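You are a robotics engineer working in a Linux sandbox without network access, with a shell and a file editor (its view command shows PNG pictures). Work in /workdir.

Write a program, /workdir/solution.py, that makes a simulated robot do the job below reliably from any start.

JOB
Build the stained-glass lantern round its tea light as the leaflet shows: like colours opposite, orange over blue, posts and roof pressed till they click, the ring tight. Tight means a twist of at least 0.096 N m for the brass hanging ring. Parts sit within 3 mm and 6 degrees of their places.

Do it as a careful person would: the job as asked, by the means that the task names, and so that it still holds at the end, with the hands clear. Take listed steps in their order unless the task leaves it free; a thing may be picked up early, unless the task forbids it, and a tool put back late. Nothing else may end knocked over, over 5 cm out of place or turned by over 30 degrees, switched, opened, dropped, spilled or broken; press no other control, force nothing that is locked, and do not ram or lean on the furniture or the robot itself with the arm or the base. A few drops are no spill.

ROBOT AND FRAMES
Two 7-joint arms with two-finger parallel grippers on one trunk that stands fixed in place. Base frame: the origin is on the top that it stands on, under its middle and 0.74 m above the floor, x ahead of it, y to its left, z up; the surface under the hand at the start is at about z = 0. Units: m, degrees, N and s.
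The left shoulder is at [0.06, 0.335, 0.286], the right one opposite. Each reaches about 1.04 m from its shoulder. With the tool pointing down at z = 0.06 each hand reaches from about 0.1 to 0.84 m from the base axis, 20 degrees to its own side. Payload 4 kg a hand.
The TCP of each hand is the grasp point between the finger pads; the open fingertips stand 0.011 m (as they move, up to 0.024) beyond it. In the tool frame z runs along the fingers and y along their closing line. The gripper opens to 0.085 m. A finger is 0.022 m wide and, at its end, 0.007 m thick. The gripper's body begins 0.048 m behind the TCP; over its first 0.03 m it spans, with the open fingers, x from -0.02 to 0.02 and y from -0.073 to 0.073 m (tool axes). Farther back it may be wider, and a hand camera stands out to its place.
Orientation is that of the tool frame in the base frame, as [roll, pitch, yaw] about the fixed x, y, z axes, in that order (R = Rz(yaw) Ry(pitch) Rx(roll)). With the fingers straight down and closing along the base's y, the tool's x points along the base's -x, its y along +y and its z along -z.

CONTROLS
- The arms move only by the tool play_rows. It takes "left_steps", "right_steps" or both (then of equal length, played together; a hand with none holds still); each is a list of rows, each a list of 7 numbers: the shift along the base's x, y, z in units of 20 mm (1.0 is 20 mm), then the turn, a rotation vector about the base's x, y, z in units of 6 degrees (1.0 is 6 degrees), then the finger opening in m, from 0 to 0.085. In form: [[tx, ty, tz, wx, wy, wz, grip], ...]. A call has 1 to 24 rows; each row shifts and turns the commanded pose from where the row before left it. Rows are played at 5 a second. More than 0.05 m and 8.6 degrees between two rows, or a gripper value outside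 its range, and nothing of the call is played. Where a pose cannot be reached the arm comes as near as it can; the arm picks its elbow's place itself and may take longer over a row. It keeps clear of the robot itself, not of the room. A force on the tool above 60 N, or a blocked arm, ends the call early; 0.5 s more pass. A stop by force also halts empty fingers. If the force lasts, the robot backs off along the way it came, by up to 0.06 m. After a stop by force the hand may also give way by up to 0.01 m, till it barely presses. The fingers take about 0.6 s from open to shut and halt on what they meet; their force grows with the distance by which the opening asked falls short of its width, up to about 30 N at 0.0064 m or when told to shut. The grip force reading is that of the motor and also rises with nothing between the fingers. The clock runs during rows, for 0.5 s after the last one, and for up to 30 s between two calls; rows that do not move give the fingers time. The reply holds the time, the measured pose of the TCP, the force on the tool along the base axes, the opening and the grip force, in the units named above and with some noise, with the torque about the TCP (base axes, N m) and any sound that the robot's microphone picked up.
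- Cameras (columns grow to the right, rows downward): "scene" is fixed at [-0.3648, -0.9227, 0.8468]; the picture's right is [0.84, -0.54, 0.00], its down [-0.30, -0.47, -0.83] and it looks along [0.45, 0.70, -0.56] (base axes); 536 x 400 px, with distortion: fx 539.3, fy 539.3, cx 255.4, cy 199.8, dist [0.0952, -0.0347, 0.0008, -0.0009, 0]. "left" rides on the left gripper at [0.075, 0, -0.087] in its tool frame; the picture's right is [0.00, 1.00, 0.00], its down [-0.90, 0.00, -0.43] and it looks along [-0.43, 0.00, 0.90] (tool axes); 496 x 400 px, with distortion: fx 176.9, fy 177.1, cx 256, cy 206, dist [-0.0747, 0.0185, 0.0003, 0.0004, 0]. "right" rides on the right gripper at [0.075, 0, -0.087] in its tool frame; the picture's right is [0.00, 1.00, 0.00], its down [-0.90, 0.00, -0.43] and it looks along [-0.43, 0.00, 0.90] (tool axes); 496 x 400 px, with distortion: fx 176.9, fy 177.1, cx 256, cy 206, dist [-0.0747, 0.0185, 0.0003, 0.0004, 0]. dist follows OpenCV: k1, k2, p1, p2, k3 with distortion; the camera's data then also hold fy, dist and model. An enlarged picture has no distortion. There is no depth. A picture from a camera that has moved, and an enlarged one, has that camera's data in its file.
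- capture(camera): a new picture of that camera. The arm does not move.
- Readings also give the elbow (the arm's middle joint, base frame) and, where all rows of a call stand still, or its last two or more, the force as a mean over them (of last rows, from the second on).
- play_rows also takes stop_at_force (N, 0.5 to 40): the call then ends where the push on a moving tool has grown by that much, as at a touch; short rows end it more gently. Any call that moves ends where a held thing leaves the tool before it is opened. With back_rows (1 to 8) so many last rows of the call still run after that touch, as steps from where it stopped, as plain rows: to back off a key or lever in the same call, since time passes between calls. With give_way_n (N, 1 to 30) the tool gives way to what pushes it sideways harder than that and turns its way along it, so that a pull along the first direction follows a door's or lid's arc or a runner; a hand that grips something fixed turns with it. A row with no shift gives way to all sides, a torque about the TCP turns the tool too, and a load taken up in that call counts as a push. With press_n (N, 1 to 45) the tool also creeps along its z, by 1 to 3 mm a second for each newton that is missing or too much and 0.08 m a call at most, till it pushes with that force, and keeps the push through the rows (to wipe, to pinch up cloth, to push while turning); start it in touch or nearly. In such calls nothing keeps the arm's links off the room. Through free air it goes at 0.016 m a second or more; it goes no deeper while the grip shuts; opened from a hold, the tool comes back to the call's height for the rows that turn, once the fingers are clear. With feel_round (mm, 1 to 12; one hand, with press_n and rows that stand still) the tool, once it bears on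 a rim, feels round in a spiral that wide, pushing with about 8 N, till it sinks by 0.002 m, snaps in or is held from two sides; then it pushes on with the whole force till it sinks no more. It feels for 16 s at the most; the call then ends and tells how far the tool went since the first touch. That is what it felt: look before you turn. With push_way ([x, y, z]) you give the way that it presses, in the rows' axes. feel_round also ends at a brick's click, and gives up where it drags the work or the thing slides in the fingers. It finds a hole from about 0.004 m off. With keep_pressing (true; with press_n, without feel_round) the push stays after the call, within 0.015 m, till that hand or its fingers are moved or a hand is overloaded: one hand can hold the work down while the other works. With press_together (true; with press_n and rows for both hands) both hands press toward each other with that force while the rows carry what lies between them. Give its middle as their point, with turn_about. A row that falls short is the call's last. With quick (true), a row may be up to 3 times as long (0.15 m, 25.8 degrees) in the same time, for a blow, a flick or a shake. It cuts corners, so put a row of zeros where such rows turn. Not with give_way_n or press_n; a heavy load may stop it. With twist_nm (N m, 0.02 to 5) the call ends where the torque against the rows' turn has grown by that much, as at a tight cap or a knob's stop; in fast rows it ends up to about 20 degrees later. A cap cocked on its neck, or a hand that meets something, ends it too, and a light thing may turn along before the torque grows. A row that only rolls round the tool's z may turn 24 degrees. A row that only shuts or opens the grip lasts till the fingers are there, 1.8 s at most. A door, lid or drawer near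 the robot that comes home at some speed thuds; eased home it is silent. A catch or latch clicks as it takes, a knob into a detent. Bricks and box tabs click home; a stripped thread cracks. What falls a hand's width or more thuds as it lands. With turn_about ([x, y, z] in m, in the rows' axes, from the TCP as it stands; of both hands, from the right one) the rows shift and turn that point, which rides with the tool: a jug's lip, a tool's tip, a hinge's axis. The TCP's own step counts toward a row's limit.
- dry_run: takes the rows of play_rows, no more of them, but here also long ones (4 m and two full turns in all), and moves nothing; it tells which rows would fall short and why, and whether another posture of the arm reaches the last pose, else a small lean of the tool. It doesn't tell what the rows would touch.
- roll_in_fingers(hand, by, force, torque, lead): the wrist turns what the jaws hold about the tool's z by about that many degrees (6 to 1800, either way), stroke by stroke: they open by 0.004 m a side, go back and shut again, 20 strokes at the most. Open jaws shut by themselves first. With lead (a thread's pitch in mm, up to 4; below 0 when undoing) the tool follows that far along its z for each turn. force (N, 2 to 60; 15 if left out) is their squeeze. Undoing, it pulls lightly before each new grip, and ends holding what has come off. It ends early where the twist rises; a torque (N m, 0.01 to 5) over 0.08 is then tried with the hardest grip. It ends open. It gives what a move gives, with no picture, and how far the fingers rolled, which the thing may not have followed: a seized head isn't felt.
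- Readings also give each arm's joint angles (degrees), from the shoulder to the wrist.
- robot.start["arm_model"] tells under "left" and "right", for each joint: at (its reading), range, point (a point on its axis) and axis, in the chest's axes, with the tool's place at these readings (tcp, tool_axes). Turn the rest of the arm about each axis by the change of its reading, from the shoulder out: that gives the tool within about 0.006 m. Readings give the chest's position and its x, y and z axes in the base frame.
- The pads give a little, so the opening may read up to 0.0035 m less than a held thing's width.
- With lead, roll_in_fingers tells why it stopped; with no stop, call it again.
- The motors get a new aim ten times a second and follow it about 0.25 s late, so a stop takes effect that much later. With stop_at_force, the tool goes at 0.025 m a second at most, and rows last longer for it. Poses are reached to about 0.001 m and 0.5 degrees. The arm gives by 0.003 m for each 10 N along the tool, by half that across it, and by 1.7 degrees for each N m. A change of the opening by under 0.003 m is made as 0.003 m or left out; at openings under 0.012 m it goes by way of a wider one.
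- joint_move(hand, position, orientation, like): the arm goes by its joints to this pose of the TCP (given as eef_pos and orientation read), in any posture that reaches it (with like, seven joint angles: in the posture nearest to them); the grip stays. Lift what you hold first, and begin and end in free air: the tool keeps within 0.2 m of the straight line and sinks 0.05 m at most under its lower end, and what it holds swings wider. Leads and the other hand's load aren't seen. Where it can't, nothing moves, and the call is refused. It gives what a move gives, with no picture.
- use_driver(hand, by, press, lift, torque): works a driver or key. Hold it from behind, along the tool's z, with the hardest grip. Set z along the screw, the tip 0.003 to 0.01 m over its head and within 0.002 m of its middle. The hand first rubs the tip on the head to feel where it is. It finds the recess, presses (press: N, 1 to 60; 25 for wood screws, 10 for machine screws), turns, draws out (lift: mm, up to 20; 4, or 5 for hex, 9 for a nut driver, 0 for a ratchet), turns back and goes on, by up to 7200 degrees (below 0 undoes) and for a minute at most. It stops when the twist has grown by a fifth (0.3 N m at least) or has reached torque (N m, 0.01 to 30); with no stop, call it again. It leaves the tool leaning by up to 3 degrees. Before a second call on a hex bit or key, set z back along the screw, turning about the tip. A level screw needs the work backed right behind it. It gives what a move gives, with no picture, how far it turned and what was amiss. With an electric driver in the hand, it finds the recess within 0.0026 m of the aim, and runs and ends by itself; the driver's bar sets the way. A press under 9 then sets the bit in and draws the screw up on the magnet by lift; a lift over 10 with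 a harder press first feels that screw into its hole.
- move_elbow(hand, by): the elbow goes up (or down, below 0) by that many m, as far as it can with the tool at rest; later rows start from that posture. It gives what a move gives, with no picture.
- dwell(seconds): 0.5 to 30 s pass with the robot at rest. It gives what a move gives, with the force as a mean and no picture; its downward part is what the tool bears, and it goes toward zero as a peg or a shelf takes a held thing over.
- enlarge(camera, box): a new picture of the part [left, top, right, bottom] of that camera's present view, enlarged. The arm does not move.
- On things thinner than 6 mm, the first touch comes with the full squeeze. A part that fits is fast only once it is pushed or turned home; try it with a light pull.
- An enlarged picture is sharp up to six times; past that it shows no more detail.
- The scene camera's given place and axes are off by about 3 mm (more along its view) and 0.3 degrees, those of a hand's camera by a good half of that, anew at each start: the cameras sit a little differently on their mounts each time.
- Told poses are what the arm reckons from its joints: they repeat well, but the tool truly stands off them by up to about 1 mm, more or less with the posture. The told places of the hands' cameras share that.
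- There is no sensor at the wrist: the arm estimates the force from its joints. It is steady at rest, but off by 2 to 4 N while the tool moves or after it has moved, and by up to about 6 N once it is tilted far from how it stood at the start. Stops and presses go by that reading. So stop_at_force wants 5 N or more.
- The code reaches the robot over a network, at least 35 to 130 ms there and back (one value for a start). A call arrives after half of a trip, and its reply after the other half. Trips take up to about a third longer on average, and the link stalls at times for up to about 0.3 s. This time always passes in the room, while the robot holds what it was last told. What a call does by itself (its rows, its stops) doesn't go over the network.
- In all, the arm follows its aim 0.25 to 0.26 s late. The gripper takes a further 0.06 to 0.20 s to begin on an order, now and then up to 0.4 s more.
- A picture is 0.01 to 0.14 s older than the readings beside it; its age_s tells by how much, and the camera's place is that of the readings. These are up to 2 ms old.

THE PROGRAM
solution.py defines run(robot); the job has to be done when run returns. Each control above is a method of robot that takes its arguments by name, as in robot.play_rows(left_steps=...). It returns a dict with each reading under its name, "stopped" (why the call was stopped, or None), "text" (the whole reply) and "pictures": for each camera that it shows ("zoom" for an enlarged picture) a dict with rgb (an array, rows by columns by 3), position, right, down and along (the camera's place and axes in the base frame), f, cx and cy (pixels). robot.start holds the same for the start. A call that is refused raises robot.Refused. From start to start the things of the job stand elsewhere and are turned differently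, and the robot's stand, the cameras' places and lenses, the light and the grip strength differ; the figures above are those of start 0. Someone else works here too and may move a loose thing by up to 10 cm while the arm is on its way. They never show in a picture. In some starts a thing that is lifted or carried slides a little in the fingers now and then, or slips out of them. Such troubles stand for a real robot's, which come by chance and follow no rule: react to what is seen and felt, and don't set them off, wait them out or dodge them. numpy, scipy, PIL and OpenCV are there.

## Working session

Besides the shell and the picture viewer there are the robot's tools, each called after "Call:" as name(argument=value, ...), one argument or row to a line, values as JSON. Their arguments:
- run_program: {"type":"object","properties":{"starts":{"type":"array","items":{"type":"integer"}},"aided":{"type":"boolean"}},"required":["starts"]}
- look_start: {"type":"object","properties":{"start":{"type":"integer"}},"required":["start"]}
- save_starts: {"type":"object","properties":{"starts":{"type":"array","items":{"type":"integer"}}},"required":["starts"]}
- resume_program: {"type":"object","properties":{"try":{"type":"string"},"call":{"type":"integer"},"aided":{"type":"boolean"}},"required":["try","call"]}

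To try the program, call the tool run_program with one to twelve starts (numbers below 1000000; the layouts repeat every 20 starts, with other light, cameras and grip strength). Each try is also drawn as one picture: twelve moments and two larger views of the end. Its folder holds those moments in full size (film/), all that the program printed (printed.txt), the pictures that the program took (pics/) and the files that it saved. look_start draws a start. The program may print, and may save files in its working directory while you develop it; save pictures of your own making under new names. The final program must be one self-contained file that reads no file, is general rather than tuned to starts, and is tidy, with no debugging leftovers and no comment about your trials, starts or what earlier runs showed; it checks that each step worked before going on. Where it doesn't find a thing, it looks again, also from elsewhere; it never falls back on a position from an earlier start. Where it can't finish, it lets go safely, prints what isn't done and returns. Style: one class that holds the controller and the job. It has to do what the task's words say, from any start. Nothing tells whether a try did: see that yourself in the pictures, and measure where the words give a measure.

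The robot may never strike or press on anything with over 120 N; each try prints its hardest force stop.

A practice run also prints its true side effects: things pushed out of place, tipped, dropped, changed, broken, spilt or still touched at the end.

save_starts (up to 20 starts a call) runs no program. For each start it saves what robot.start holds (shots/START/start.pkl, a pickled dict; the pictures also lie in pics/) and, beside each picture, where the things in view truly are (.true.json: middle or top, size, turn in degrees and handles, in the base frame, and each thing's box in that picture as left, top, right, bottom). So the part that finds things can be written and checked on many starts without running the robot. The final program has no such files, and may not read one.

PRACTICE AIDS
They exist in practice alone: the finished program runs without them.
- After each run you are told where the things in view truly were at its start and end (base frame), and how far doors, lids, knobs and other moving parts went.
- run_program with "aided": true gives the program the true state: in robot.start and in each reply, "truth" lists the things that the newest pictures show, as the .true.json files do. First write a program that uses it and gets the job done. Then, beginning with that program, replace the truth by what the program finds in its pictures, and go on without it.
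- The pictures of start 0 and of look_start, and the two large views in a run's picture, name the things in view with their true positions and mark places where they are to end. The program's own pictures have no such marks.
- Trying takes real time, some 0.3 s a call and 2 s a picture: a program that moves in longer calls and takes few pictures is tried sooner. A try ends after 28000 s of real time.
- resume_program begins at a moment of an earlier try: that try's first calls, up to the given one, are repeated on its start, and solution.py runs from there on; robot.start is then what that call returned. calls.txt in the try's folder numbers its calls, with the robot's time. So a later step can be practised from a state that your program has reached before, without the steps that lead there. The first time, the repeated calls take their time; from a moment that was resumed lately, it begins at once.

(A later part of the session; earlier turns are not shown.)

```bash
cd /workdir; awk '/^== step 4/,0' runs/024_start18/log.txt | grep -vE "line_up|insert/sink r|S sink|survey/" | cut -c1-250 | sed 's/J \[.*//' 
```

```text
== step 4 post (-42, -42, False) call 235 t 356.2
    #241 t367.0 fetch/retrieve/find_fallen/use/park l n9 tcp [359.9 320.2 310.1]  F[-2.0, -1.5, -0.8] Tz -0.13 op 29.9 
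    #242 t369.2 fetch/retrieve/find_fallen/travel r n8 tcp [ 280.3 -434.3  179.4]  F[1.4, 0.6, 0.7] Tz 0.25 op 85.3 
    #244 t371.0 fetch/retrieve/find_fallen/travel r n6 tcp [ 341.2 -510.4  179.6]  F[0.9, 1.3, 0.6] Tz -0.05 op 85.3 
    #246 t372.8 fetch/retrieve/find_fallen/travel r n6 tcp [ 280.7 -584.3  180.2]  F[0.8, 0.5, 0.5] Tz 0.0 op 85.3 
  R match059 q 1.48 at [ 216.46 -491.93   21.85] tilt 105 yaw -6 | truth short red pane [0.213, -0.3, 0.035] yaw 0.0 tilt 0
    #248 t379.1 fetch/retrieve/grab r n16 tcp [ 212.4 -532.4  174.9]  F[-0.5, -0.4, -0.2] Tz 0.09 op 28.7 
    #249 t384.5 fetch/retrieve/grab r n24 tcp [ 214.4 -501.9   59.5]  F[0.0, -1.0, -0.7] Tz 0.11 op 28.7 
    #250 t385.2 fetch/retrieve/grab r n1 tcp [ 214.3 -499.5   54.7]  F[-0.7, -0.2, 0.4] Tz 0.03 op 28.7 
    #251 t386.6 fetch/retrieve/grab r n9 tcp [ 214.5 -499.7   52.9]  F[0.3, 0.9, 1.9] Tz 0.04 op 28.7 
    #252 t389.4 fetch/retrieve/grab r n11 tcp [ 211.3 -531.5  238.6]  F[0.9, 0.9, 0.0] Tz -0.02 op 28.7 
  R grab -> None: cost 0.5 right at [ 216.46 -491.93   21.85] z [ 0.03  0.26 -0.97] y [ 0.99 -0.12 -0.  ] x [0.11 0.96 0.26] w 16 proper False
    #253 t390.9 fetch/retrieve/grab r n5 tcp [ 215.1 -500.4  174.7]  F[-0.6, -0.3, 0.5] Tz 0.09 op 28.7 
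    #254 t396.3 fetch/retrieve/grab r n24 tcp [ 219.7 -471.8   63.5]  F[0.7, 0.3, 0.6] Tz -0.02 op 28.7 
    #255 t398.6 fetch/retrieve/grab r n9 tcp [ 220.3 -467.5   46.5]  F[0.6, 0.8, -0.2] Tz -0.01 op 28.7 
    #256 t399.7 fetch/retrieve/grab/set_grip r n1 tcp [ 220.4 -467.5   46.5]  F[0.6, 1.0, 0.0] Tz 0.03 op 15.9 
    #257 t401.7 fetch/retrieve/grab r n7 tcp [ 219.3 -473.8   70.7]  F[-0.5, 0.4, -0.9] Tz -0.15 op 15.9 
    #258 t402.4 fetch/retrieve/grab/set_grip r n1 tcp [ 219.4 -473.7   70.5]  F[-0.6, 0.4, -0.9] Tz -0.15 op 15.9 
    #259 t405.0 fetch/retrieve/grab r n10 tcp [ 216.9 -501.9  239.3]  F[0.1, 0.4, -0.6] Tz 0.08 op 15.9 
  R grab -> True: cost 0.6 right at [ 219.88 -462.45   30.06] z [ 0.03  0.26 -0.97] y [ 0.99 -0.12 -0.  ] x [0.11 0.96 0.26] w 16 proper False
  R clear_spot [326.  110.   14.7]
    #260 t409.7 fetch/retrieve/lay_down/travel r n21 tcp [327.2 109.7 258.3]  F[0.5, -0.1, 0.1] Tz -0.02 op 15.9 
    #261 t410.9 fetch/retrieve/lay_down r n3 tcp [326.8 109.9 139.9]  F[1.3, -0.4, 0.3] Tz 0.15 op 15.9 
    #262 t415.8 fetch/retrieve/lay_down r n24 tcp [326.2 110.9  64.9]  F[0.0, -0.3, -0.6] Tz 0.06 op 15.9 
    #263 t416.7 fetch/retrieve/lay_down/set_grip r n1 tcp [327.  110.3  64.8]  F[0.2, 0.3, 0.6] Tz 0.01 op 29.9 
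    #264 t419.4 fetch/retrieve/lay_down r n11 tcp [326.5 110.3 159.7]  F[1.3, 0.8, 0.2] Tz 0.04 op 29.9 
  R lay_down -> None #264 t 419.4
  !! #264 step 4 retrieve -> False
  R retrieve -> False #264 t 419.4
    #273 t440.4 fetch/find/use/park l n8 tcp [360.  320.2 310.4]  F[-1.7, -1.0, -0.2] Tz -0.12 op 29.9 
    #274 t443.0 fetch/find/inspect/travel r n10 tcp [289.  -94.3 181.4]  F[1.3, 1.0, 1.7] Tz -0.11 op 33.1 
  M p062_04_inspect q=0.19 at [277.64 -97.24  16.7 ] yaw 0.4 change [-8.96 -2.52  0.    0.    0.    0.64]
  !! #275 step 4 inspect -> None
    #276 t450.0 fetch/retrieve/find_fallen/use/park r n14 tcp [ 359.3 -320.5  310.1]  F[0.5, 0.6, 0.2] Tz 0.22 op 33.1 
    #277 t452.4 fetch/retrieve/find_fallen/travel l n9 tcp [396.7 153.8 182.2]  F[-0.3, -1.1, -0.9] Tz 0.01 op 85.3 
    #279 t454.0 fetch/retrieve/find_fallen/travel l n5 tcp [400.7  78.9 182.2]  F[-0.5, -1.0, 0.0] Tz -0.11 op 85.3 
    #281 t455.6 fetch/retrieve/find_fallen/travel l n5 tcp [396.2   4.  182.4]  F[-0.3, 0.1, -0.8] Tz 0.03 op 85.3 
  R match065 q 1.56 at [326.97  83.79  22.36] tilt 91 yaw 180 | truth tall blue pane [0.213, 0.065, 0.045] yaw 0.0 tilt 0
    #283 t461.7 fetch/retrieve/grab l n15 tcp [326.9 111.9 175.1]  F[0.4, -1.4, -0.7] Tz 0.02 op 28.7 
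    #284 t467.1 fetch/retrieve/grab l n24 tcp [327.  113.7  57.2]  F[0.2, -0.9, 1.5] Tz 0.06 op 28.7 
    #285 t469.4 fetch/retrieve/grab l n9 tcp [327.4 114.1  39.3]  F[-0.9, -0.3, 0.5] Tz 0.21 op 28.7 
    #286 t470.3 fetch/retrieve/grab/set_grip l n1 tcp [327.5 114.1  39.4]  F[-0.8, -0.3, 0.7] Tz 0.2 op 15.9 
    #287 t472.3 fetch/retrieve/grab l n7 tcp [327.3 113.3  64.6]  F[0.3, -1.7, -2.0] Tz -0.13 op 15.9 
    #288 t473.0 fetch/retrieve/grab/set_grip l n1 tcp [327.  113.4  64.3]  F[0.5, -1.8, -2.0] Tz -0.12 op 15.9 
    #289 t475.6 fetch/retrieve/grab l n10 tcp [327.  111.5 239.1]  F[-0.4, -1.7, -0.2] Tz -0.12 op 15.9 
  R grab -> True: cost -0.7 left at [327.17 114.58  22.91] z [ 0.    0.02 -1.  ] y [-1.    0.01  0.  ] x [-0.01 -1.   -0.02] w 16 proper True
    #290 t478.3 fetch/retrieve/hand_over/travel l n11 tcp [330.4  -3.4 251.9]  F[-1.0, -1.5, -1.0] Tz 0.01 op 15.9 
    #291 t481.3 fetch/retrieve/hand_over/inspect/travel r n12 tcp [ 332.7 -113.2  332.5]  F[-0.2, -0.7, -0.4] Tz -0.1 op 33.1 
  M p066_04_inspect q=0.35 at [330.66   3.94 223.94] yaw -0.0 change [ 0.66  5.57  0.    0.   -0.   -0.07]
    #293 t485.4 fetch/retrieve/hand_over/inspect r n4 tcp [ 333.4 -102.2  330.2]  F[-0.7, -0.9, -0.2] Tz 0.02 op 33.1 
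  M p067_04_inspect q=0.33 at [330.71   4.12 224.12] yaw -0.1 change [ 0.05  0.26 -0.   -0.    0.   -0.1 ]
    #295 t486.3 fetch/retrieve/hand_over/close_on r n1 tcp [ 333.3 -102.2  330.2]  F[-0.8, -0.9, -0.1] Tz 0.01 op 33.1 
    #296 t489.0 fetch/retrieve/hand_over/close_on r n11 tcp [332.6 -63.3 291.3]  F[-1.3, -0.4, -1.1] Tz -0.02 op 33.1 
    #297 t489.8 fetch/retrieve/hand_over/close_on r n1 tcp [333.  -61.5 289.7]  F[-1.6, 0.5, -0.2] Tz -0.01 op 33.1 
    #298 t491.3 fetch/retrieve/hand_over/close_on/set_grip r n1 tcp [332.8 -61.9 289.4]  F[-3.3, -2.0, -0.5] Tz -0.22 op 15.9 
    #299 t492.4 fetch/retrieve/hand_over/set_grip l n1 tcp [329.5  -3.9 251.7]  F[-0.9, -1.1, -0.5] Tz 0.01 op 29.9 
    #300 t494.1 fetch/retrieve/hand_over l n5 tcp [330.4  46.2 301.2]  F[-1.8, -0.8, 0.2] Tz -0.05 op 29.9 
    #301 t498.0 fetch/retrieve/hand_over/use/park l n16 tcp [360.2 320.  310.6]  F[0.6, -0.3, 0.5] Tz -0.01 op 29.9 
  M p068_04_check_hold q=0.50 at [330.19   4.34 224.34] yaw -0.1 change [-0.52  0.24  0.    0.    0.    0.  ]
    #303 t499.8 fetch/retrieve/hand_over/take_up r n6 tcp [333.3 -61.3 317.2] foot [330.09   4.24 251.94] rot [44.97  0.03 -0.07] F[-1.5, 0.0, -1.2] Tz 0.01 op 15.9 
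  R hand_over -> True #303 t 499.8
  R retrieve -> True #303 t 499.8
  R fetch -> None #303 t 499.8
    #304 t502.5 place/sight/travel r n11 tcp [232.1 -94.6 142.9] foot [229.03 -93.87  50.41] rot [ 0.29 -0.09 -0.59] F[1.2, 0.2, -0.4] Tz -0.06 op 15.9 
  M p069_04_sight q=0.66 at [229.43 -50.14  28.7 ] yaw -0.3 change [-0.22  0.01  0.    0.    0.    0.  ]
    #306 t503.6 place/insert r n2 tcp [190.8 -92.1 142.5] foot [188.05 -92.01  50.  ] rot [-0.1  -0.29 -0.07] F[1.8, -0.4, 0.4] Tz 0.09 op 15.9 
  M p070_04_check_slide q=0.51 at [188.05 -92.06  50.  ] yaw -0.1 change [-0.   -0.05 -0.    0.    0.    0.  ]
  M p070_04_check_slide q=0.54 at [188.   -92.06  49.53] yaw -0.1 change [ 0.   -0.06 10.53  0.    0.    0.  ]
    #316 t511.9 place/insert r n1 tcp [191.  -92.1 118.5] foot [187.93 -91.9   26.01] rot [-0.   -0.09 -0.2 ] F[0.4, 0.6, 0.2] Tz 0.06 op 15.9 
    #318 t513.8 place/insert r n1 tcp [189.6 -92.  118.4] foot [186.85 -91.8   25.9 ] rot [-0.   -0.29 -0.2 ] F[1.7, 0.5, 1.2] Tz 0.04 op 15.9 
    #320 t515.5 place/insert r n1 tcp [190.2 -91.9 118.3] foot [187.29 -91.7   25.8 ] rot [-0.   -0.19 -0.2 ] F[1.6, 0.7, 1.1] Tz 0.04 op 15.9 
    #322 t517.3 place/insert r n1 tcp [190.1 -92.1 118.3] foot [187.19 -91.9   25.8 ] rot [-0.   -0.19 -0.2 ] F[1.5, 0.6, 0.2] Tz -0.1 op 15.9 
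  !! #323 step 4 insert -> False
    #324 t520.1 place/sink r n6 tcp [189.9 -92.6 142.6] foot [186.99 -92.55  50.1 ] rot [-0.1  -0.19 -0.17] F[0.9, -0.8, 0.4] Tz -0.09 op 15.9 
  M p071_04_check_slide q=0.54 at [186.99 -92.64  50.1 ] yaw -0.2 change [ 0.   -0.09 -0.    0.    0.    0.  ]
  M p071_04_check_slide q=0.59 at [186.95 -92.65  49.67] yaw -0.2 change [-0.   -0.11 10.57  0.    0.    0.  ]
  M p072_04_check_hold q=0.55 at [186.95 -92.62  50.1 ] yaw -0.2 change [-0.03  0.02 -0.    0.    0.    0.  ]
    #327 t523.0 place/sight/travel r n11 tcp [232.2 -95.  157.7] foot [228.61 -94.86  65.22] rot [ 0.    0.21 -0.3 ] F[1.4, -0.8, 1.5] Tz 0.15 op 15.9 
  M p073_04_sight q=0.62 at [229.34 -50.29  28.7 ] yaw -0.3 change [-0.09 -0.15  0.    0.    0.    0.  ]
    #329 t524.1 place/insert r n2 tcp [190.6 -92.4 142.8] foot [187.33 -92.41  50.31] rot [-0.1   0.01 -0.27] F[0.7, 1.0, 0.2] Tz 0.04 op 15.9 
  M p074_04_check_slide q=0.54 at [187.33 -92.43  50.31] yaw -0.3 change [ 0.   -0.01  0.    0.    0.    0.  ]
  M p074_04_check_slide q=0.58 at [187.33 -92.43  50.13] yaw -0.3 change [ 0.   -0.04 10.82  0.    0.    0.  ]
    #341 t533.7 place/insert r n1 tcp [190.5 -92.1 118.5] foot [187.39 -92.28  26.01] rot [-0.19 -0.09 -0.24] F[1.1, 0.7, 0.1] Tz -0.13 op 15.9 
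    #343 t535.6 place/insert r n1 tcp [189.8 -91.2 118.8] foot [186.85 -91.38  26.3 ] rot [-0.19 -0.19 -0.34] F[1.6, -0.2, 0.7] Tz 0.23 op 15.9 
    #345 t537.5 place/insert r n1 tcp [190.5 -91.4 118.3] foot [186.91 -91.27  25.82] rot [ 0.    0.21 -0.3 ] F[0.5, -0.8, 0.3] Tz 0.02 op 15.9 
    #347 t539.3 place/insert r n1 tcp [190.4 -92.2 118.5] foot [186.81 -91.92  26.02] rot [ 0.1   0.21 -0.23] F[0.8, -0.5, 0.0] Tz 0.02 op 15.9 
  !! #348 step 4 insert -> False
    #349 t542.1 place/sink r n6 tcp [190.5 -92.4 142.6] foot [186.91 -92.11  50.12] rot [ 0.1   0.21 -0.33] F[0.9, -0.4, 1.4] Tz -0.08 op 15.9 
  M p075_04_check_slide q=0.53 at [186.91 -92.14  50.12] yaw -0.3 change [ 0.   -0.02  0.    0.    0.    0.  ]
  M p075_04_check_slide q=0.58 at [186.95 -92.15  49.85] yaw -0.3 change [-0.   -0.02 10.73  0.    0.    0.  ]
  M p076_04_check_hold q=0.57 at [186.85 -92.14  50.12] yaw -0.3 change [-0.06  0.    0.    0.    0.    0.  ]
    #352 t544.9 place/sight/travel r n10 tcp [232.  -94.4 172.4] foot [228.84 -94.29  79.91] rot [-0.   -0.09 -0.3 ] F[1.7, 0.4, 1.0] Tz 0.15 op 15.9 
  M p077_04_sight q=0.70 at [229.14 -50.25  28.7 ] yaw -0.3 change [-0.2   0.04  0.    0.    0.    0.  ]
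    #354 t545.9 place/insert r n2 tcp [190.2 -91.9 143.3] foot [187.04 -91.79  50.81] rot [-0.   -0.09 -0.3 ] F[0.8, -0.5, 1.2] Tz -0.04 op 15.9 
  M p078_04_check_slide q=0.56 at [187.04 -91.83  50.81] yaw -0.3 change [ 0.   -0.03  0.    0.    0.    0.  ]
  M p078_04_check_slide q=0.58 at [187.02 -91.82  50.79] yaw -0.3 change [ 0.   -0.03 10.99  0.    0.    0.  ]
    #362 t552.6 place/insert r n1 tcp [191.  -92.4 118.5] foot [187.68 -92.17  26.01] rot [ 0.1   0.01 -0.33] F[-0.2, 0.8, 0.8] Tz 0.06 op 15.9 
    #364 t554.4 place/insert r n1 tcp [189.9 -91.8 118.5] foot [186.74 -91.72  26.01] rot [-0.   -0.09 -0.4 ] F[1.7, 1.0, -0.6] Tz -0.05 op 15.9 
    #366 t556.2 place/insert r n1 tcp [190.6 -91.4 118.4] foot [187.27 -91.47  25.91] rot [-0.1   0.01 -0.37] F[0.6, 0.2, 0.1] Tz -0.04 op 15.9 
    #368 t558.0 place/insert r n1 tcp [190.8 -92.6 118.6] foot [187.48 -92.21  26.11] rot [ 0.19  0.01 -0.36] F[-0.4, 0.8, 0.0] Tz 0.02 op 15.9 
  !! #369 step 4 insert -> False
    #370 t560.8 place/sink r n6 tcp [190.5 -92.8 142.4] foot [187.34 -92.72  49.91] rot [-0.   -0.09 -0.4 ] F[1.1, -0.4, 0.8] Tz -0.17 op 15.9 
  M p079_04_check_slide q=0.58 at [187.34 -92.69  49.91] yaw -0.4 change [0.   0.02 0.   0.   0.   0.  ]
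  M p079_04_check_slide q=0.58 at [187.32 -92.69  49.93] yaw -0.4 change [-0.    0.03 11.02  0.    0.    0.  ]
  M p080_04_check_hold q=0.56 at [187.35 -92.69  49.91] yaw -0.4 change [0.01 0.   0.   0.   0.   0.  ]
  R clear_spot [326.  170.   14.7]
    #373 t565.3 place/lay_down/travel r n19 tcp [325.9 170.1 258.7]  F[0.2, -0.7, 0.6] Tz 0.01 op 15.9 
    #374 t566.5 place/lay_down r n3 tcp [326.1 170.8 139.7]  F[0.8, -0.1, 0.0] Tz 0.1 op 15.9 
    #375 t569.2 place/lay_down r n24 tcp [326.5 169.9 106.2]  F[0.6, 0.4, 0.8] Tz -0.1 op 15.9 
    #376 t570.2 place/lay_down/set_grip r n1 tcp [326.5 169.9 106.1]  F[0.8, 0.8, 0.8] Tz -0.1 op 29.9 
    #377 t572.1 place/lay_down r n7 tcp [326.  169.7 159.4]  F[0.8, 0.6, 2.0] Tz -0.04 op 29.9 
  R lay_down -> None #377 t 572.1
    #383 t583.3 fetch/find/inspect/travel l n6 tcp [339.5 242.5 181.3]  F[0.0, -1.3, -0.1] Tz -0.08 op 33.1 
  M p083_04_inspect q=0.10 at [344.31 254.58  16.7 ] yaw -2.0 change [ 7.68 11.99  0.    0.    0.   -1.73]
  !! #384 step 4 inspect -> None
    #385 t588.9 fetch/retrieve/find_fallen/travel l n5 tcp [398.1 281.2 182.9]  F[-1.1, -1.0, -0.1] Tz 0.02 op 85.3 
    #387 t590.5 fetch/retrieve/find_fallen/travel l n5 tcp [400.3 205.2 182.6]  F[-0.3, -0.8, 1.4] Tz 0.02 op 85.3 
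    #389 t592.1 fetch/retrieve/find_fallen/travel l n5 tcp [397.6 131.  182.8]  F[-0.3, -1.3, 0.2] Tz -0.17 op 85.3 
  R match086 q 1.58 at [326.27 206.43  22.25] tilt 91 yaw 180 | truth tall green pane [0.213, 0.2, 0.045] yaw 0.0 tilt 0
    #391 t598.2 fetch/retrieve/grab/use/park l n13 tcp [360.3 319.9 309.4]  F[-1.0, -1.2, -0.3] Tz -0.13 op 85.3 
    #392 t602.2 fetch/retrieve/grab r n16 tcp [326.  176.9 175.1]  F[0.3, 0.2, 1.2] Tz 0.02 op 29.9 
    #393 t607.6 fetch/retrieve/grab r n24 tcp [325.4 177.6  57.2]  F[1.2, 0.5, 1.2] Tz 0.1 op 29.9 
    #394 t609.9 fetch/retrieve/grab r n9 tcp [325.8 177.8  39.5]  F[0.9, 0.2, 1.2] Tz 0.13 op 29.9 
    #395 t610.9 fetch/retrieve/grab/set_grip r n1 tcp [325.7 178.   39.8]  F[0.9, 0.5, 1.8] Tz 0.17 op 15.9 
    #396 t612.8 fetch/retrieve/grab r n7 tcp [325.6 178.3  64.5]  F[1.2, 0.4, -0.4] Tz -0.02 op 15.9 
    #397 t613.5 fetch/retrieve/grab/set_grip r n1 tcp [325.7 178.3  64.5]  F[1.2, 0.4, -0.2] Tz -0.03 op 15.9 
    #398 t616.8 fetch/retrieve/grab r n10 tcp [322.8 171.4 203.5]  F[1.5, -1.0, 0.2] Tz 0.1 op 15.9 
  !! #398 t616.8 step 4 mount_part/fetch/retrieve/grab heard=None clicks=3 stopped=stopped in row 10 (right hand): the arm was blocked (hand on the other arm); the commanded pose is now the measured one
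  R grab -> True: cost -0.1 right at [326.1  175.64  22.77] z [-0.   -0.02 -1.  ] y [ 1.   -0.01 -0.  ] x [ 0.01  1.   -0.02] w 16 proper True
    #399 t620.0 fetch/retrieve/hand_over/travel r n13 tcp [329.5   4.  252.3]  F[-1.0, -0.4, -1.1] Tz -0.09 op 15.9 
    #400 t623.1 fetch/retrieve/hand_over/inspect/travel l n12 tcp [337.3 114.7 341.8]  F[-0.4, -0.8, -1.2] Tz -0.28 op 32.5 
    #401 t625.7 fetch/retrieve/hand_over/inspect/travel/park l n10 tcp [359.9 319.4 310.3]  F[-0.2, -1.0, -0.8] Tz -0.12 op 32.5 
    #402 t628.7 fetch/retrieve/hand_over/inspect/travel l n12 tcp [332.3 113.6 333. ]  F[-0.3, -0.3, -0.9] Tz -0.19 op 32.5 
  M p087_04_inspect q=0.48 at [330.44  -4.12 224.12] yaw -0.3 change [ 0.44 -5.82  0.    0.   -0.   -0.47]
    #404 t634.7 fetch/retrieve/hand_over/inspect l n4 tcp [333.  100.8 329.8]  F[-0.2, -0.3, 0.1] Tz -0.07 op 32.5 
  M p088_04_inspect q=0.47 at [330.22  -4.26 224.26] yaw -0.4 change [-0.22 -0.2   0.   -0.    0.   -0.14]
    #406 t635.7 fetch/retrieve/hand_over/close_on l n1 tcp [332.5 102.  329.5]  F[0.2, 0.6, -0.3] Tz -0.22 op 32.5 
< truncated lines 138-144 >
...ld q=0.54 at [329.5   -3.72 223.72] yaw -0.3 change [-0.73  0.01 -0.    0.    0.    0.  ]
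    #414 t648.6 fetch/retrieve/hand_over/take_up l n6 tcp [332.7  61.8 317.3] foot [329.62  -3.23 251.43] rot [-44.66  -0.28  -0.48] F[-1.2, -2.3, -2.0] Tz -0.36 op 15.9 
  R hand_over -> True #414 t 648.6
  R retrieve -> True #414 t 648.6
  R fetch -> None #414 t 648.6
    #415 t651.4 place/sight/travel l n11 tcp [233.1 -93.7 143.1] foot [230.11 -93.84  50.53] rot [-0.1  -0.13 -0.17] F[-0.1, -1.0, -0.1] Tz -0.02 op 15.9 
  M p090_04_sight q=0.75 at [229.65 -50.93  28.7 ] yaw -0.3 change [ 0.52 -0.68  0.    0.    0.    0.  ]
    #417 t652.4 place/insert l n2 tcp [190.5 -92.9 143.7] foot [187.51 -92.87  51.13] rot [-0.   -0.13 -0.5 ] F[-0.1, -1.8, -0.3] Tz -0.28 op 15.9 
  M p091_04_check_slide q=0.56 at [187.51 -92.88  51.13] yaw -0.5 change [ 0.   -0.02  0.    0.    0.    0.  ]
  M p091_04_check_slide q=0.55 at [187.49 -92.87  51.07] yaw -0.5 change [-0.   -0.   10.93  0.    0.    0.  ]
    #425 t658.9 place/insert/sink l n5 tcp [190.7 -93.  117.8] foot [187.39 -92.82  25.24] rot [ 0.1   0.07 -0.53] F[0.1, -0.7, 0.0] Tz -0.14 op 15.9 
    #426 t660.1 place/insert/sink l n2 tcp [190.8 -92.9 117. ] foot [187.49 -92.88  24.44] rot [ 0.    0.07 -0.5 ] F[0.0, -0.3, 0.5] Tz -0.04 op 15.9 
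    #427 t660.9 place/insert l n1 tcp [191.  -92.4 118.6] foot [187.69 -92.37  26.04] rot [ 0.    0.07 -0.6 ] F[-0.7, -0.7, -1.2] Tz -0.2 op 15.9 
    #428 t661.9 place/insert/sink l n2 tcp [190.9 -92.9 116.9] foot [187.59 -92.88  24.34] rot [ 0.    0.07 -0.5 ] F[-2.1, -0.4, 0.1] Tz -0.16 op 15.9 
    #429 t662.6 place/insert l n1 tcp [190.4 -92.4 118.7] foot [187.25 -92.38  26.14] rot [-0.   -0.03 -0.5 ] F[-1.0, -1.4, -2.0] Tz -0.21 op 15.9 
    #430 t663.7 place/insert/sink l n2 tcp [190.5 -92.5 116.9] foot [187.19 -92.48  24.34] rot [ 0.    0.07 -0.5 ] F[-1.0, -1.7, -1.0] Tz -0.12 op 15.9 
    #431 t664.4 place/insert l n1 tcp [190.5 -92.4 118.8] foot [187.19 -92.38  26.24] rot [ 0.    0.07 -0.5 ] F[-0.4, -1.7, -1.8] Tz -0.14 op 15.9 
    #432 t665.5 place/insert/sink l n2 tcp [190.8 -92.1 116.8] foot [187.49 -92.08  24.24] rot [ 0.    0.07 -0.5 ] F[-0.1, -2.2, 0.4] Tz -0.13 op 15.9 
    #433 t666.2 place/insert l n1 tcp [191.1 -93.3 118.7] foot [187.79 -92.97  26.14] rot [ 0.19  0.07 -0.56] F[1.1, -1.1, -1.0] Tz -0.21 op 15.9 
    #434 t667.3 place/insert/sink l n2 tcp [190.7 -93.1 116.9] foot [187.39 -92.92  24.34] rot [ 0.1   0.07 -0.53] F[0.1, -1.4, -0.7] Tz -0.14 op 15.9 
  !! #434 step 4 insert -> False
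    #435 t669.0 place/sink l n6 tcp [190.8 -93.3 143.4] foot [187.65 -93.28  50.84] rot [-0.   -0.03 -0.5 ] F[0.3, -1.5, -1.8] Tz -0.21 op 15.9 
  M p092_04_check_slide q=0.55 at [187.65 -93.23  50.84] yaw -0.5 change [-0.    0.05  0.    0.    0.    0.  ]
  M p092_04_check_slide q=0.55 at [187.65 -93.23  50.54] yaw -0.5 change [ 0.    0.05 10.7   0.    0.    0.  ]
  M p093_04_check_hold q=0.57 at [187.55 -93.21  50.84] yaw -0.5 change [-0.11  0.03  0.    0.    0.    0.  ]
    #438 t672.0 place/sight/travel l n11 tcp [233.1 -94.  157.8] foot [229.68 -93.9   65.24] rot [ 0.    0.07 -0.6 ] F[-0.8, -0.9, -0.8] Tz -0.16 op 15.9 
  M p094_04_sight q=0.71 at [229.75 -51.22  28.7 ] yaw -0.3 change [ 0.1  -0.29  0.    0.    0.    0.  ]
    #440 t673.0 place/insert l n2 tcp [190.8 -92.9 143.8] foot [187.39 -92.66  51.24] rot [ 0.1   0.07 -0.43] F[-0.1, -1.8, -1.4] Tz -0.12 op 15.9 
  M p095_04_check_slide q=0.55 at [187.39 -92.68  51.24] yaw -0.4 change [-0.   -0.02  0.    0.    0.    0.  ]
  M p095_04_check_slide q=0.54 at [187.4  -92.67  51.14] yaw -0.4 change [ 0.  -0.  10.9  0.   0.   0. ]
    #448 t679.3 place/insert/sink l n5 tcp [190.9 -93.2 117.9] foot [187.65 -93.16  25.34] rot [ 0.   -0.03  0.1 ] F[-1.2, 0.0, -1.6] Tz -0.06 op 15.9 
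    #449 t680.4 place/insert/sink l n2 tcp [190.9 -93.  116.9] foot [187.81 -92.96  24.33] rot [ 0.   -0.13  0.1 ] F[-1.9, -0.3, 0.4] Tz -0.16 op 15.9 
    #450 t681.2 place/insert l n1 tcp [191.2 -93.  118.5] foot [187.78 -92.81  25.94] rot [0.1  0.07 0.07] F[-2.6, 0.2, -1.4] Tz -0.16 op 15.9 
    #451 t682.2 place/insert/sink l n2 tcp [191.2 -93.  117. ] foot [187.78 -92.81  24.44] rot [0.1  0.07 0.07] F[-1.7, -0.3, -1.1] Tz -0.2 op 15.9 
    #452 t683.0 place/insert l n1 tcp [191.3 -93.  118.7] foot [187.88 -92.81  26.14] rot [0.1  0.07 0.07] F[-0.6, -1.0, -1.9] Tz -0.26 op 15.9 
    #453 t684.2 place/insert/sink l n2 tcp [191.1 -93.  116.7] foot [187.85 -92.81  24.14] rot [ 0.1  -0.03  0.07] F[-0.6, -1.5, 0.4] Tz -0.13 op 15.9 
    #454 t684.9 place/insert l n1 tcp [191.6 -92.5 118.9] foot [188.18 -92.62  26.34] rot [-0.1   0.07  0.13] F[-1.6, -2.5, -0.3] Tz -0.24 op 15.9 
    #455 t686.0 place/insert/sink l n2 tcp [191.2 -92.4 117.1] foot [187.95 -92.36  24.54] rot [ 0.   -0.03  0.1 ] F[-0.5, -2.2, 0.1] Tz -0.14 op 15.9 
    #456 t686.7 place/insert l n1 tcp [191.5 -93.5 118.5] foot [188.08 -93.15  25.94] rot [0.19 0.07 0.04] F[-1.0, -0.8, -1.8] Tz -0.36 op 15.9 
    #457 t687.7 place/insert/sink l n2 tcp [191.3 -93.2 116.7] foot [187.88 -92.85  24.14] rot [0.19 0.07 0.04] F[-1.1, -0.6, 0.1] Tz -0.22 op 15.9 
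  !! #457 step 4 insert -> False
    #458 t689.5 place/sink l n6 tcp [191.7 -93.8 143.6] foot [188.61 -93.76  51.03] rot [ 0.   -0.13  0.1 ] F[0.0, -2.7, -0.9] Tz -0.36 op 15.9 
  M p096_04_check_slide q=0.58 at [188.61 -93.78  51.03] yaw 0.1 change [ 0.   -0.02  0.    0.    0.    0.  ]
  M p096_04_check_slide q=0.57 at [188.58 -93.78  51.12] yaw 0.1 change [ 0.   -0.02 11.09  0.    0.    0.  ]
  M p097_04_check_hold q=0.56 at [188.68 -93.81  51.03] yaw 0.1 change [ 0.07 -0.02  0.    0.    0.    0.  ]
    #461 t692.2 place/sight/travel l n10 tcp [234.3 -95.  172.7] foot [231.28 -95.01  80.13] rot [ 0.   -0.13  0.1 ] F[-0.2, -1.2, 0.1] Tz -0.17 op 15.9 
  M p098_04_sight q=0.67 at [230.71 -51.39  28.7 ] yaw -0.3 change [ 0.96 -0.17  0.    0.    0.    0.  ]
    #463 t693.2 place/insert l n2 tcp [191.8 -93.  143.6] foot [188.94 -93.01  51.03] rot [ 0.   -0.23  0.1 ] F[0.3, -1.5, -0.7] Tz -0.17 op 15.9 
  M p099_04_check_slide q=0.55 at [188.94 -92.97  51.03] yaw 0.1 change [0.   0.03 0.   0.   0.   0.  ]
  M p099_04_check_slide q=0.56 at [188.89 -92.97  51.  ] yaw 0.1 change [ 0.    0.04 10.97  0.    0.    0.  ]
    #471 t699.5 place/insert/sink l n5 tcp [191.3 -92.9 118.7] foot [188.11 -92.84  26.14] rot [-0.   -0.03 -0.4 ] F[-1.5, -0.4, -1.6] Tz -0.03 op 15.9 
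    #472 t700.7 place/insert/sink l n2 tcp [191.4 -93.  116.8] foot [188.22 -92.79  24.24] rot [ 0.09 -0.03 -0.43] F[-1.3, 0.1, 0.2] Tz 0.01 op 15.9 
    #473 t701.5 place/insert l n1 tcp [191.8 -93.3 118.3] foot [188.29 -92.93  25.75] rot [ 0.19  0.17 -0.46] F[-2.7, -1.0, -1.1] Tz -0.08 op 15.9 
    #474 t702.5 place/insert/sink l n2 tcp [191.5 -93.2 116.9] foot [188.15 -92.99  24.34] rot [ 0.1   0.07 -0.43] F[-2.4, -0.7, 0.7] Tz -0.12 op 15.9 
    #475 t703.4 place/insert l n1 tcp [191.5 -92.9 118.7] foot [187.83 -92.99  26.16] rot [-0.09  0.27 -0.37] F[-1.7, 0.9, -2.3] Tz -0.16 op 15.9 
    #476 t704.4 place/insert/sink l n2 tcp [191.2 -93.  116.9] foot [187.69 -92.94  24.35] rot [ 0.    0.17 -0.4 ] F[-0.4, -0.6, -0.6] Tz -0.19 op 15.9 
    #477 t705.2 place/insert l n1 tcp [191.2 -93.  119. ] foot [187.69 -93.1   26.45] rot [-0.09  0.17 -0.37] F[-1.2, -1.2, -1.5] Tz -0.22 op 15.9 
    #478 t706.3 place/insert/sink l n2 tcp [191.2 -92.8 116.8] foot [187.69 -92.74  24.25] rot [ 0.    0.17 -0.4 ] F[0.0, -0.2, -0.2] Tz -0.13 op 15.9 
    #479 t707.1 place/insert l n1 tcp [191.6 -93.8 118.5] foot [187.93 -93.28  25.96] rot [ 0.29  0.27 -0.39] F[-0.4, 2.0, -2.3] Tz -0.2 op 15.9 
    #480 t708.3 place/insert/sink l n2 tcp [191.3 -93.4 117. ] foot [187.63 -93.04  24.46] rot [ 0.19  0.27 -0.36] F[0.0, -0.4, 1.1] Tz -0.23 op 15.9 
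  !! #480 step 4 insert -> False
    #481 t710.0 place/sink l n6 tcp [191.3 -94.1 143.3] foot [187.79 -94.2   50.75] rot [-0.09  0.17 -0.37] F[-1.8, -1.7, -0.8] Tz -0.42 op 15.9 
  M p100_04_check_slide q=0.58 at [187.79 -94.25  50.75] yaw -0.4 change [ 0.   -0.06  0.    0.    0.    0.  ]
  M p100_04_check_slide q=0.60 at [187.82 -94.25  50.65] yaw -0.4 change [ 0.   -0.08 10.9   0.    0.    0.  ]
  M p101_04_check_hold q=0.56 at [187.79 -94.23  50.75] yaw -0.4 change [ 0.    0.02 -0.    0.    0.    0.  ]
  R clear_spot [326.  100.   14.7]
    #484 t714.5 place/lay_down/travel l n19 tcp [326.4  99.9 258.3]  F[-0.1, -1.8, -0.8] Tz -0.02 op 15.9 
    #485 t715.7 place/lay_down l n3 tcp [325.3  99.8 140.2]  F[1.0, -0.8, 0.9] Tz -0.02 op 15.9 
    #486 t718.3 place/lay_down l n24 tcp [325.9 100.1 106.8]  F[-1.2, -1.4, 1.2] Tz 0.0 op 15.9 
    #487 t719.2 place/lay_down/set_grip l n1 tcp [325.8 100.2 106.7]  F[-1.4, -1.3, 0.7] Tz -0.02 op 29.9 
    #488 t721.0 place/lay_down l n6 tcp [325.6 100.  158.9]  F[0.3, -0.1, -0.6] Tz -0.12 op 29.9 
  R lay_down -> None #488 t 721.0
    #494 t733.1 fetch/find/use/park r n9 tcp [ 359.9 -320.3  310.3]  F[-0.3, -0.8, -0.5] Tz -0.05 op 30.4 
    #495 t735.7 fetch/find/inspect/travel l n10 tcp [338.1 100.1 181.1]  F[-1.3, -0.6, -0.2] Tz -0.17 op 33.1 
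  M p104_04_inspect q=0.08 at [343.3  103.54  16.7 ] yaw -0.8 change [ 7.52  3.55  0.    0.    0.   -0.57]
  !! #496 step 4 inspect -> None
    #497 t741.0 fetch/find/inspect/travel l n6 tcp [342.8  11.8 182.1]  F[-0.2, -1.1, -0.3] Tz -0.08 op 33.1 
  M p105_04_inspect q=0.10 at [350.91  23.93  16.7 ] yaw -2.0 change [10.33 11.76  0.    0.    0.   -1.72]
  !! #498 step 4 inspect -> None
    #499 t746.4 fetch/retrieve/find_fallen/travel l n7 tcp [396.5 136.8 182.1]  F[0.4, -0.6, 0.6] Tz 0.01 op 85.3 
    #501 t748.0 fetch/retrieve/find_fallen/travel l n5 tcp [401.2  61.8 182.1]  F[-0.4, -0.6, -1.1] Tz -0.18 op 85.3 
    #503 t749.6 fetch/retrieve/find_fallen/travel l n5 tcp [396.5 -13.1 182.6]  F[-0.7, 0.7, -0.9] Tz -0.02 op 85.3 
  R match108 q 1.55 at [326.06  62.93  22.56] tilt 90 yaw 0 | truth grooved lantern post [0.272, -0.008, 0.077] yaw -90.0 tilt 0
    #505 t755.7 fetch/retrieve/grab l n15 tcp [325.3  93.7 175.3]  F[-1.2, -1.3, -0.4] Tz 0.14 op 28.4 
    #506 t761.1 fetch/retrieve/grab l n24 tcp [325.8  94.2  57.8]  F[-0.9, -0.6, 0.1] Tz 0.05 op 28.4 
    #507 t763.4 fetch/retrieve/grab l n9 tcp [325.1  93.5  39.8]  F[-0.2, -0.1, -0.7] Tz 0.13 op 28.4 
    #508 t764.3 fetch/retrieve/grab/set_grip l n1 tcp [325.1  93.5  39.8]  F[-0.3, 0.2, -0.9] Tz 0.13 op 15.9 
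    #509 t765.9 fetch/retrieve/grab l n7 tcp [325.3  93.7  61.3]  F[1.0, -0.2, 0.7] Tz -0.17 op 6.7 
  !! #509 t765.9 step 4 mount_part/fetch/retrieve/grab heard=None clicks=3 stopped=stopped in row 7 (left hand): the held thing left the tool; the commanded pose is now the measured one
    #510 t767.0 fetch/retrieve/grab/set_grip l n1 tcp [325.3  93.7  61.3]  F[0.8, -0.2, 0.8] Tz -0.17 op 28.7 
    #511 t769.6 fetch/retrieve/grab l n10 tcp [324.9  92.9 238.7]  F[0.0, -0.3, -0.6] Tz -0.15 op 28.7 
  !! #511 step 4 grab -> False
  R grab -> False: cost -0.7 left at [326.06  93.73  22.64] z [ 0.  0. -1.] y [-1.  0.  0.] x [-0. -1. -0.] w 16 proper True
  !! #511 step 4 retrieve -> False
  R retrieve -> False #511 t 769.6
    #517 t781.8 fetch/find/inspect/travel r n7 tcp [283.1 -96.9 181.4]  F[1.2, 0.1, 0.8] Tz -0.14 op 33.1 
  M p111_04_inspect q=0.49 at [272.8  -91.79  16.7 ] yaw 0.7 change [-8.37  5.55  0.    0.    0.    0.97]
    #519 t786.8 fetch/find/inspect r n5 tcp [275.8 -92.1 166.1]  F[1.3, 0.3, 0.9] Tz 0.09 op 33.1 
  M p112_04_inspect q=0.51 at [273.39 -92.03  16.7 ] yaw 0.6 change [ 0.6  -0.25  0.    0.    0.   -0.08]
    #521 t787.7 fetch/pick/close_on r n1 tcp [275.9 -92.1 166.3]  F[1.2, 0.2, 1.0] Tz 0.09 op 33.1 
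    #522 t790.5 fetch/pick/close_on r n11 tcp [275.  -92.4 112.4]  F[0.4, 0.6, 1.3] Tz 0.19 op 33.1 
    #523 t791.2 fetch/pick/close_on r n1 tcp [276.  -91.5 110.4]  F[1.3, 0.7, 0.8] Tz 0.16 op 33.1 
    #524 t792.2 fetch/pick/close_on/set_grip r n1 tcp [276.1 -91.7 110.4]  F[1.8, 0.2, 1.0] Tz 0.25 op 15.9 
  M p113_04_check_hold q=0.55 at [274.26 -92.03  16.7 ] yaw 0.8 change [ 0.86 -0.15  0.    0.    0.    0.  ]
    #526 t794.0 fetch/pick/take_up r n6 tcp [275.7 -92.1 136.8] foot [274.51 -92.58  43.09] rot [-0.19 -0.4   0.86] F[0.8, 1.1, -4.1] Tz -0.05 op 15.9 
  R fetch -> None #526 t 794.0
    #527 t796.7 place/sight/travel r n11 tcp [232.8 -95.7 144.1] foot [230.46 -95.53  50.41] rot [ 0.19  0.3  -0.36] F[1.7, -0.3, 1.2] Tz -0.04 op 15.9 
  !! #527 t796.7 step 4 mount_part/place/sight/travel heard=pop clicks=2 stopped=None
  M p114_04_sight q=0.61 at [232.83 -50.14  28.7 ] yaw -0.3 change [2.12 1.26 0.   0.   0.   0.  ]
    #529 t797.8 place/insert r n2 tcp [193.1 -92.1 144.4] foot [191.41 -92.4   50.7 ] rot [-0.1  -0.1  -0.37] F[1.5, 1.2, 0.8] Tz 0.21 op 15.9 
  M p115_04_check_slide q=0.29 at [191.41 -92.36  50.7 ] yaw -0.4 change [0.   0.04 0.   0.   0.   0.  ]
  M p115_04_check_slide q=0.48 at [191.4  -92.32  48.55] yaw -0.4 change [-0.    0.06  8.86  0.    0.    0.  ]
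  !! #530 step 4 slide 2.1
    #537 t804.5 place/secure/press r n1 tcp [192.4 -91.3 114.8] foot [190.53 -91.05  18.96] rot [ 0.19  0.   -0.26] F[1.8, 0.0, -0.6] Tz 0.08 op 15.9 
    #538 t805.2 place/secure/press r n1 tcp [192.8 -91.5 113.9] foot [190.77 -91.25  18.06] rot [ 0.19  0.1  -0.26] F[1.3, -0.3, 1.0] Tz 0.02 op 15.9 
    #539 t806.0 place/secure/press r n1 tcp [192.9 -91.5 113.8] foot [190.87 -91.24  17.96] rot [ 0.19  0.1  -0.36] F[1.2, -0.4, 3.2] Tz 0.03 op 15.9 
    #540 t806.7 place/secure/press r n1 tcp [193.  -91.3 113.4] foot [190.8  -91.2   17.56] rot [ 0.1   0.2  -0.33] F[0.8, -1.4, 9.4] Tz -0.04 op 15.9 
    #541 t807.5 place/secure/press r n1 tcp [193.  -91.2 113.1] foot [190.8  -91.1   17.26] rot [ 0.1   0.2  -0.33] F[0.5, -1.5, 12.1] Tz -0.05 op 15.9 
    #542 t808.2 place/secure/press r n1 tcp [191.7 -92.1 112.1] foot [189.83 -91.53  16.26] rot [ 0.38  0.   -0.12] F[-2.4, -4.0, 13.7] Tz 0.17 op 15.9 
  !! #542 t808.2 step 4 mount_part/place/secure/press heard=snap clicks=3 stopped=None
    #543 t808.9 place/secure/press/ease_off r n1 tcp [191.6 -92.1 112.1] foot [189.73 -91.53  16.26] rot [ 0.38  0.   -0.12] F[0.1, -2.5, 1.9] Tz 0.21 op 15.9 
    #544 t810.1 let_go/set_grip r n1 tcp [192.1 -91.3 112.1]  F[1.4, 0.0, 1.2] Tz 0.02 op 31.9 
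    #545 t812.0 let_go r n7 tcp [192.9 -91.7 166.2]  F[0.6, 0.2, 1.2] Tz -0.04 op 31.9 
  M p116_04_in_place q=0.18 at [188.81 -92.01  21.7 ] yaw -0.3 change [-1.82 -0.09  0.    0.    0.    0.  ]
    #547 t812.9 in_place r n1 tcp [192.7 -91.5 196.7]  F[1.7, 0.4, 0.6] Tz 0.08 op 31.9 
  M p117_04_in_place q=0.16 at [188.75 -91.07  21.7 ] yaw -0.3 change [-1.88  0.85  0.    0.    0.    0.  ]
    #549 t813.7 in_place r n1 tcp [192.2 -91.7 227.1]  F[0.6, 0.4, 0.3] Tz -0.07 op 31.9 
  M p118_04_in_place q=0.14 at [188.31 -91.4   21.7 ] yaw -0.3 change [-2.32  0.52  0.    0.    0.    0.  ]
  !! #550 step 4 in_place -> False
    #551 t817.3 use/park r n15 tcp [ 360.2 -319.6  309.4]  F[1.8, 0.1, 0.4] Tz 0.04 op 31.9 
    #552 t818.3 use/park l n2 tcp [360.1 319.9 310.2]  F[0.4, -1.5, -1.2] Tz -0.11 op 28.7 
```

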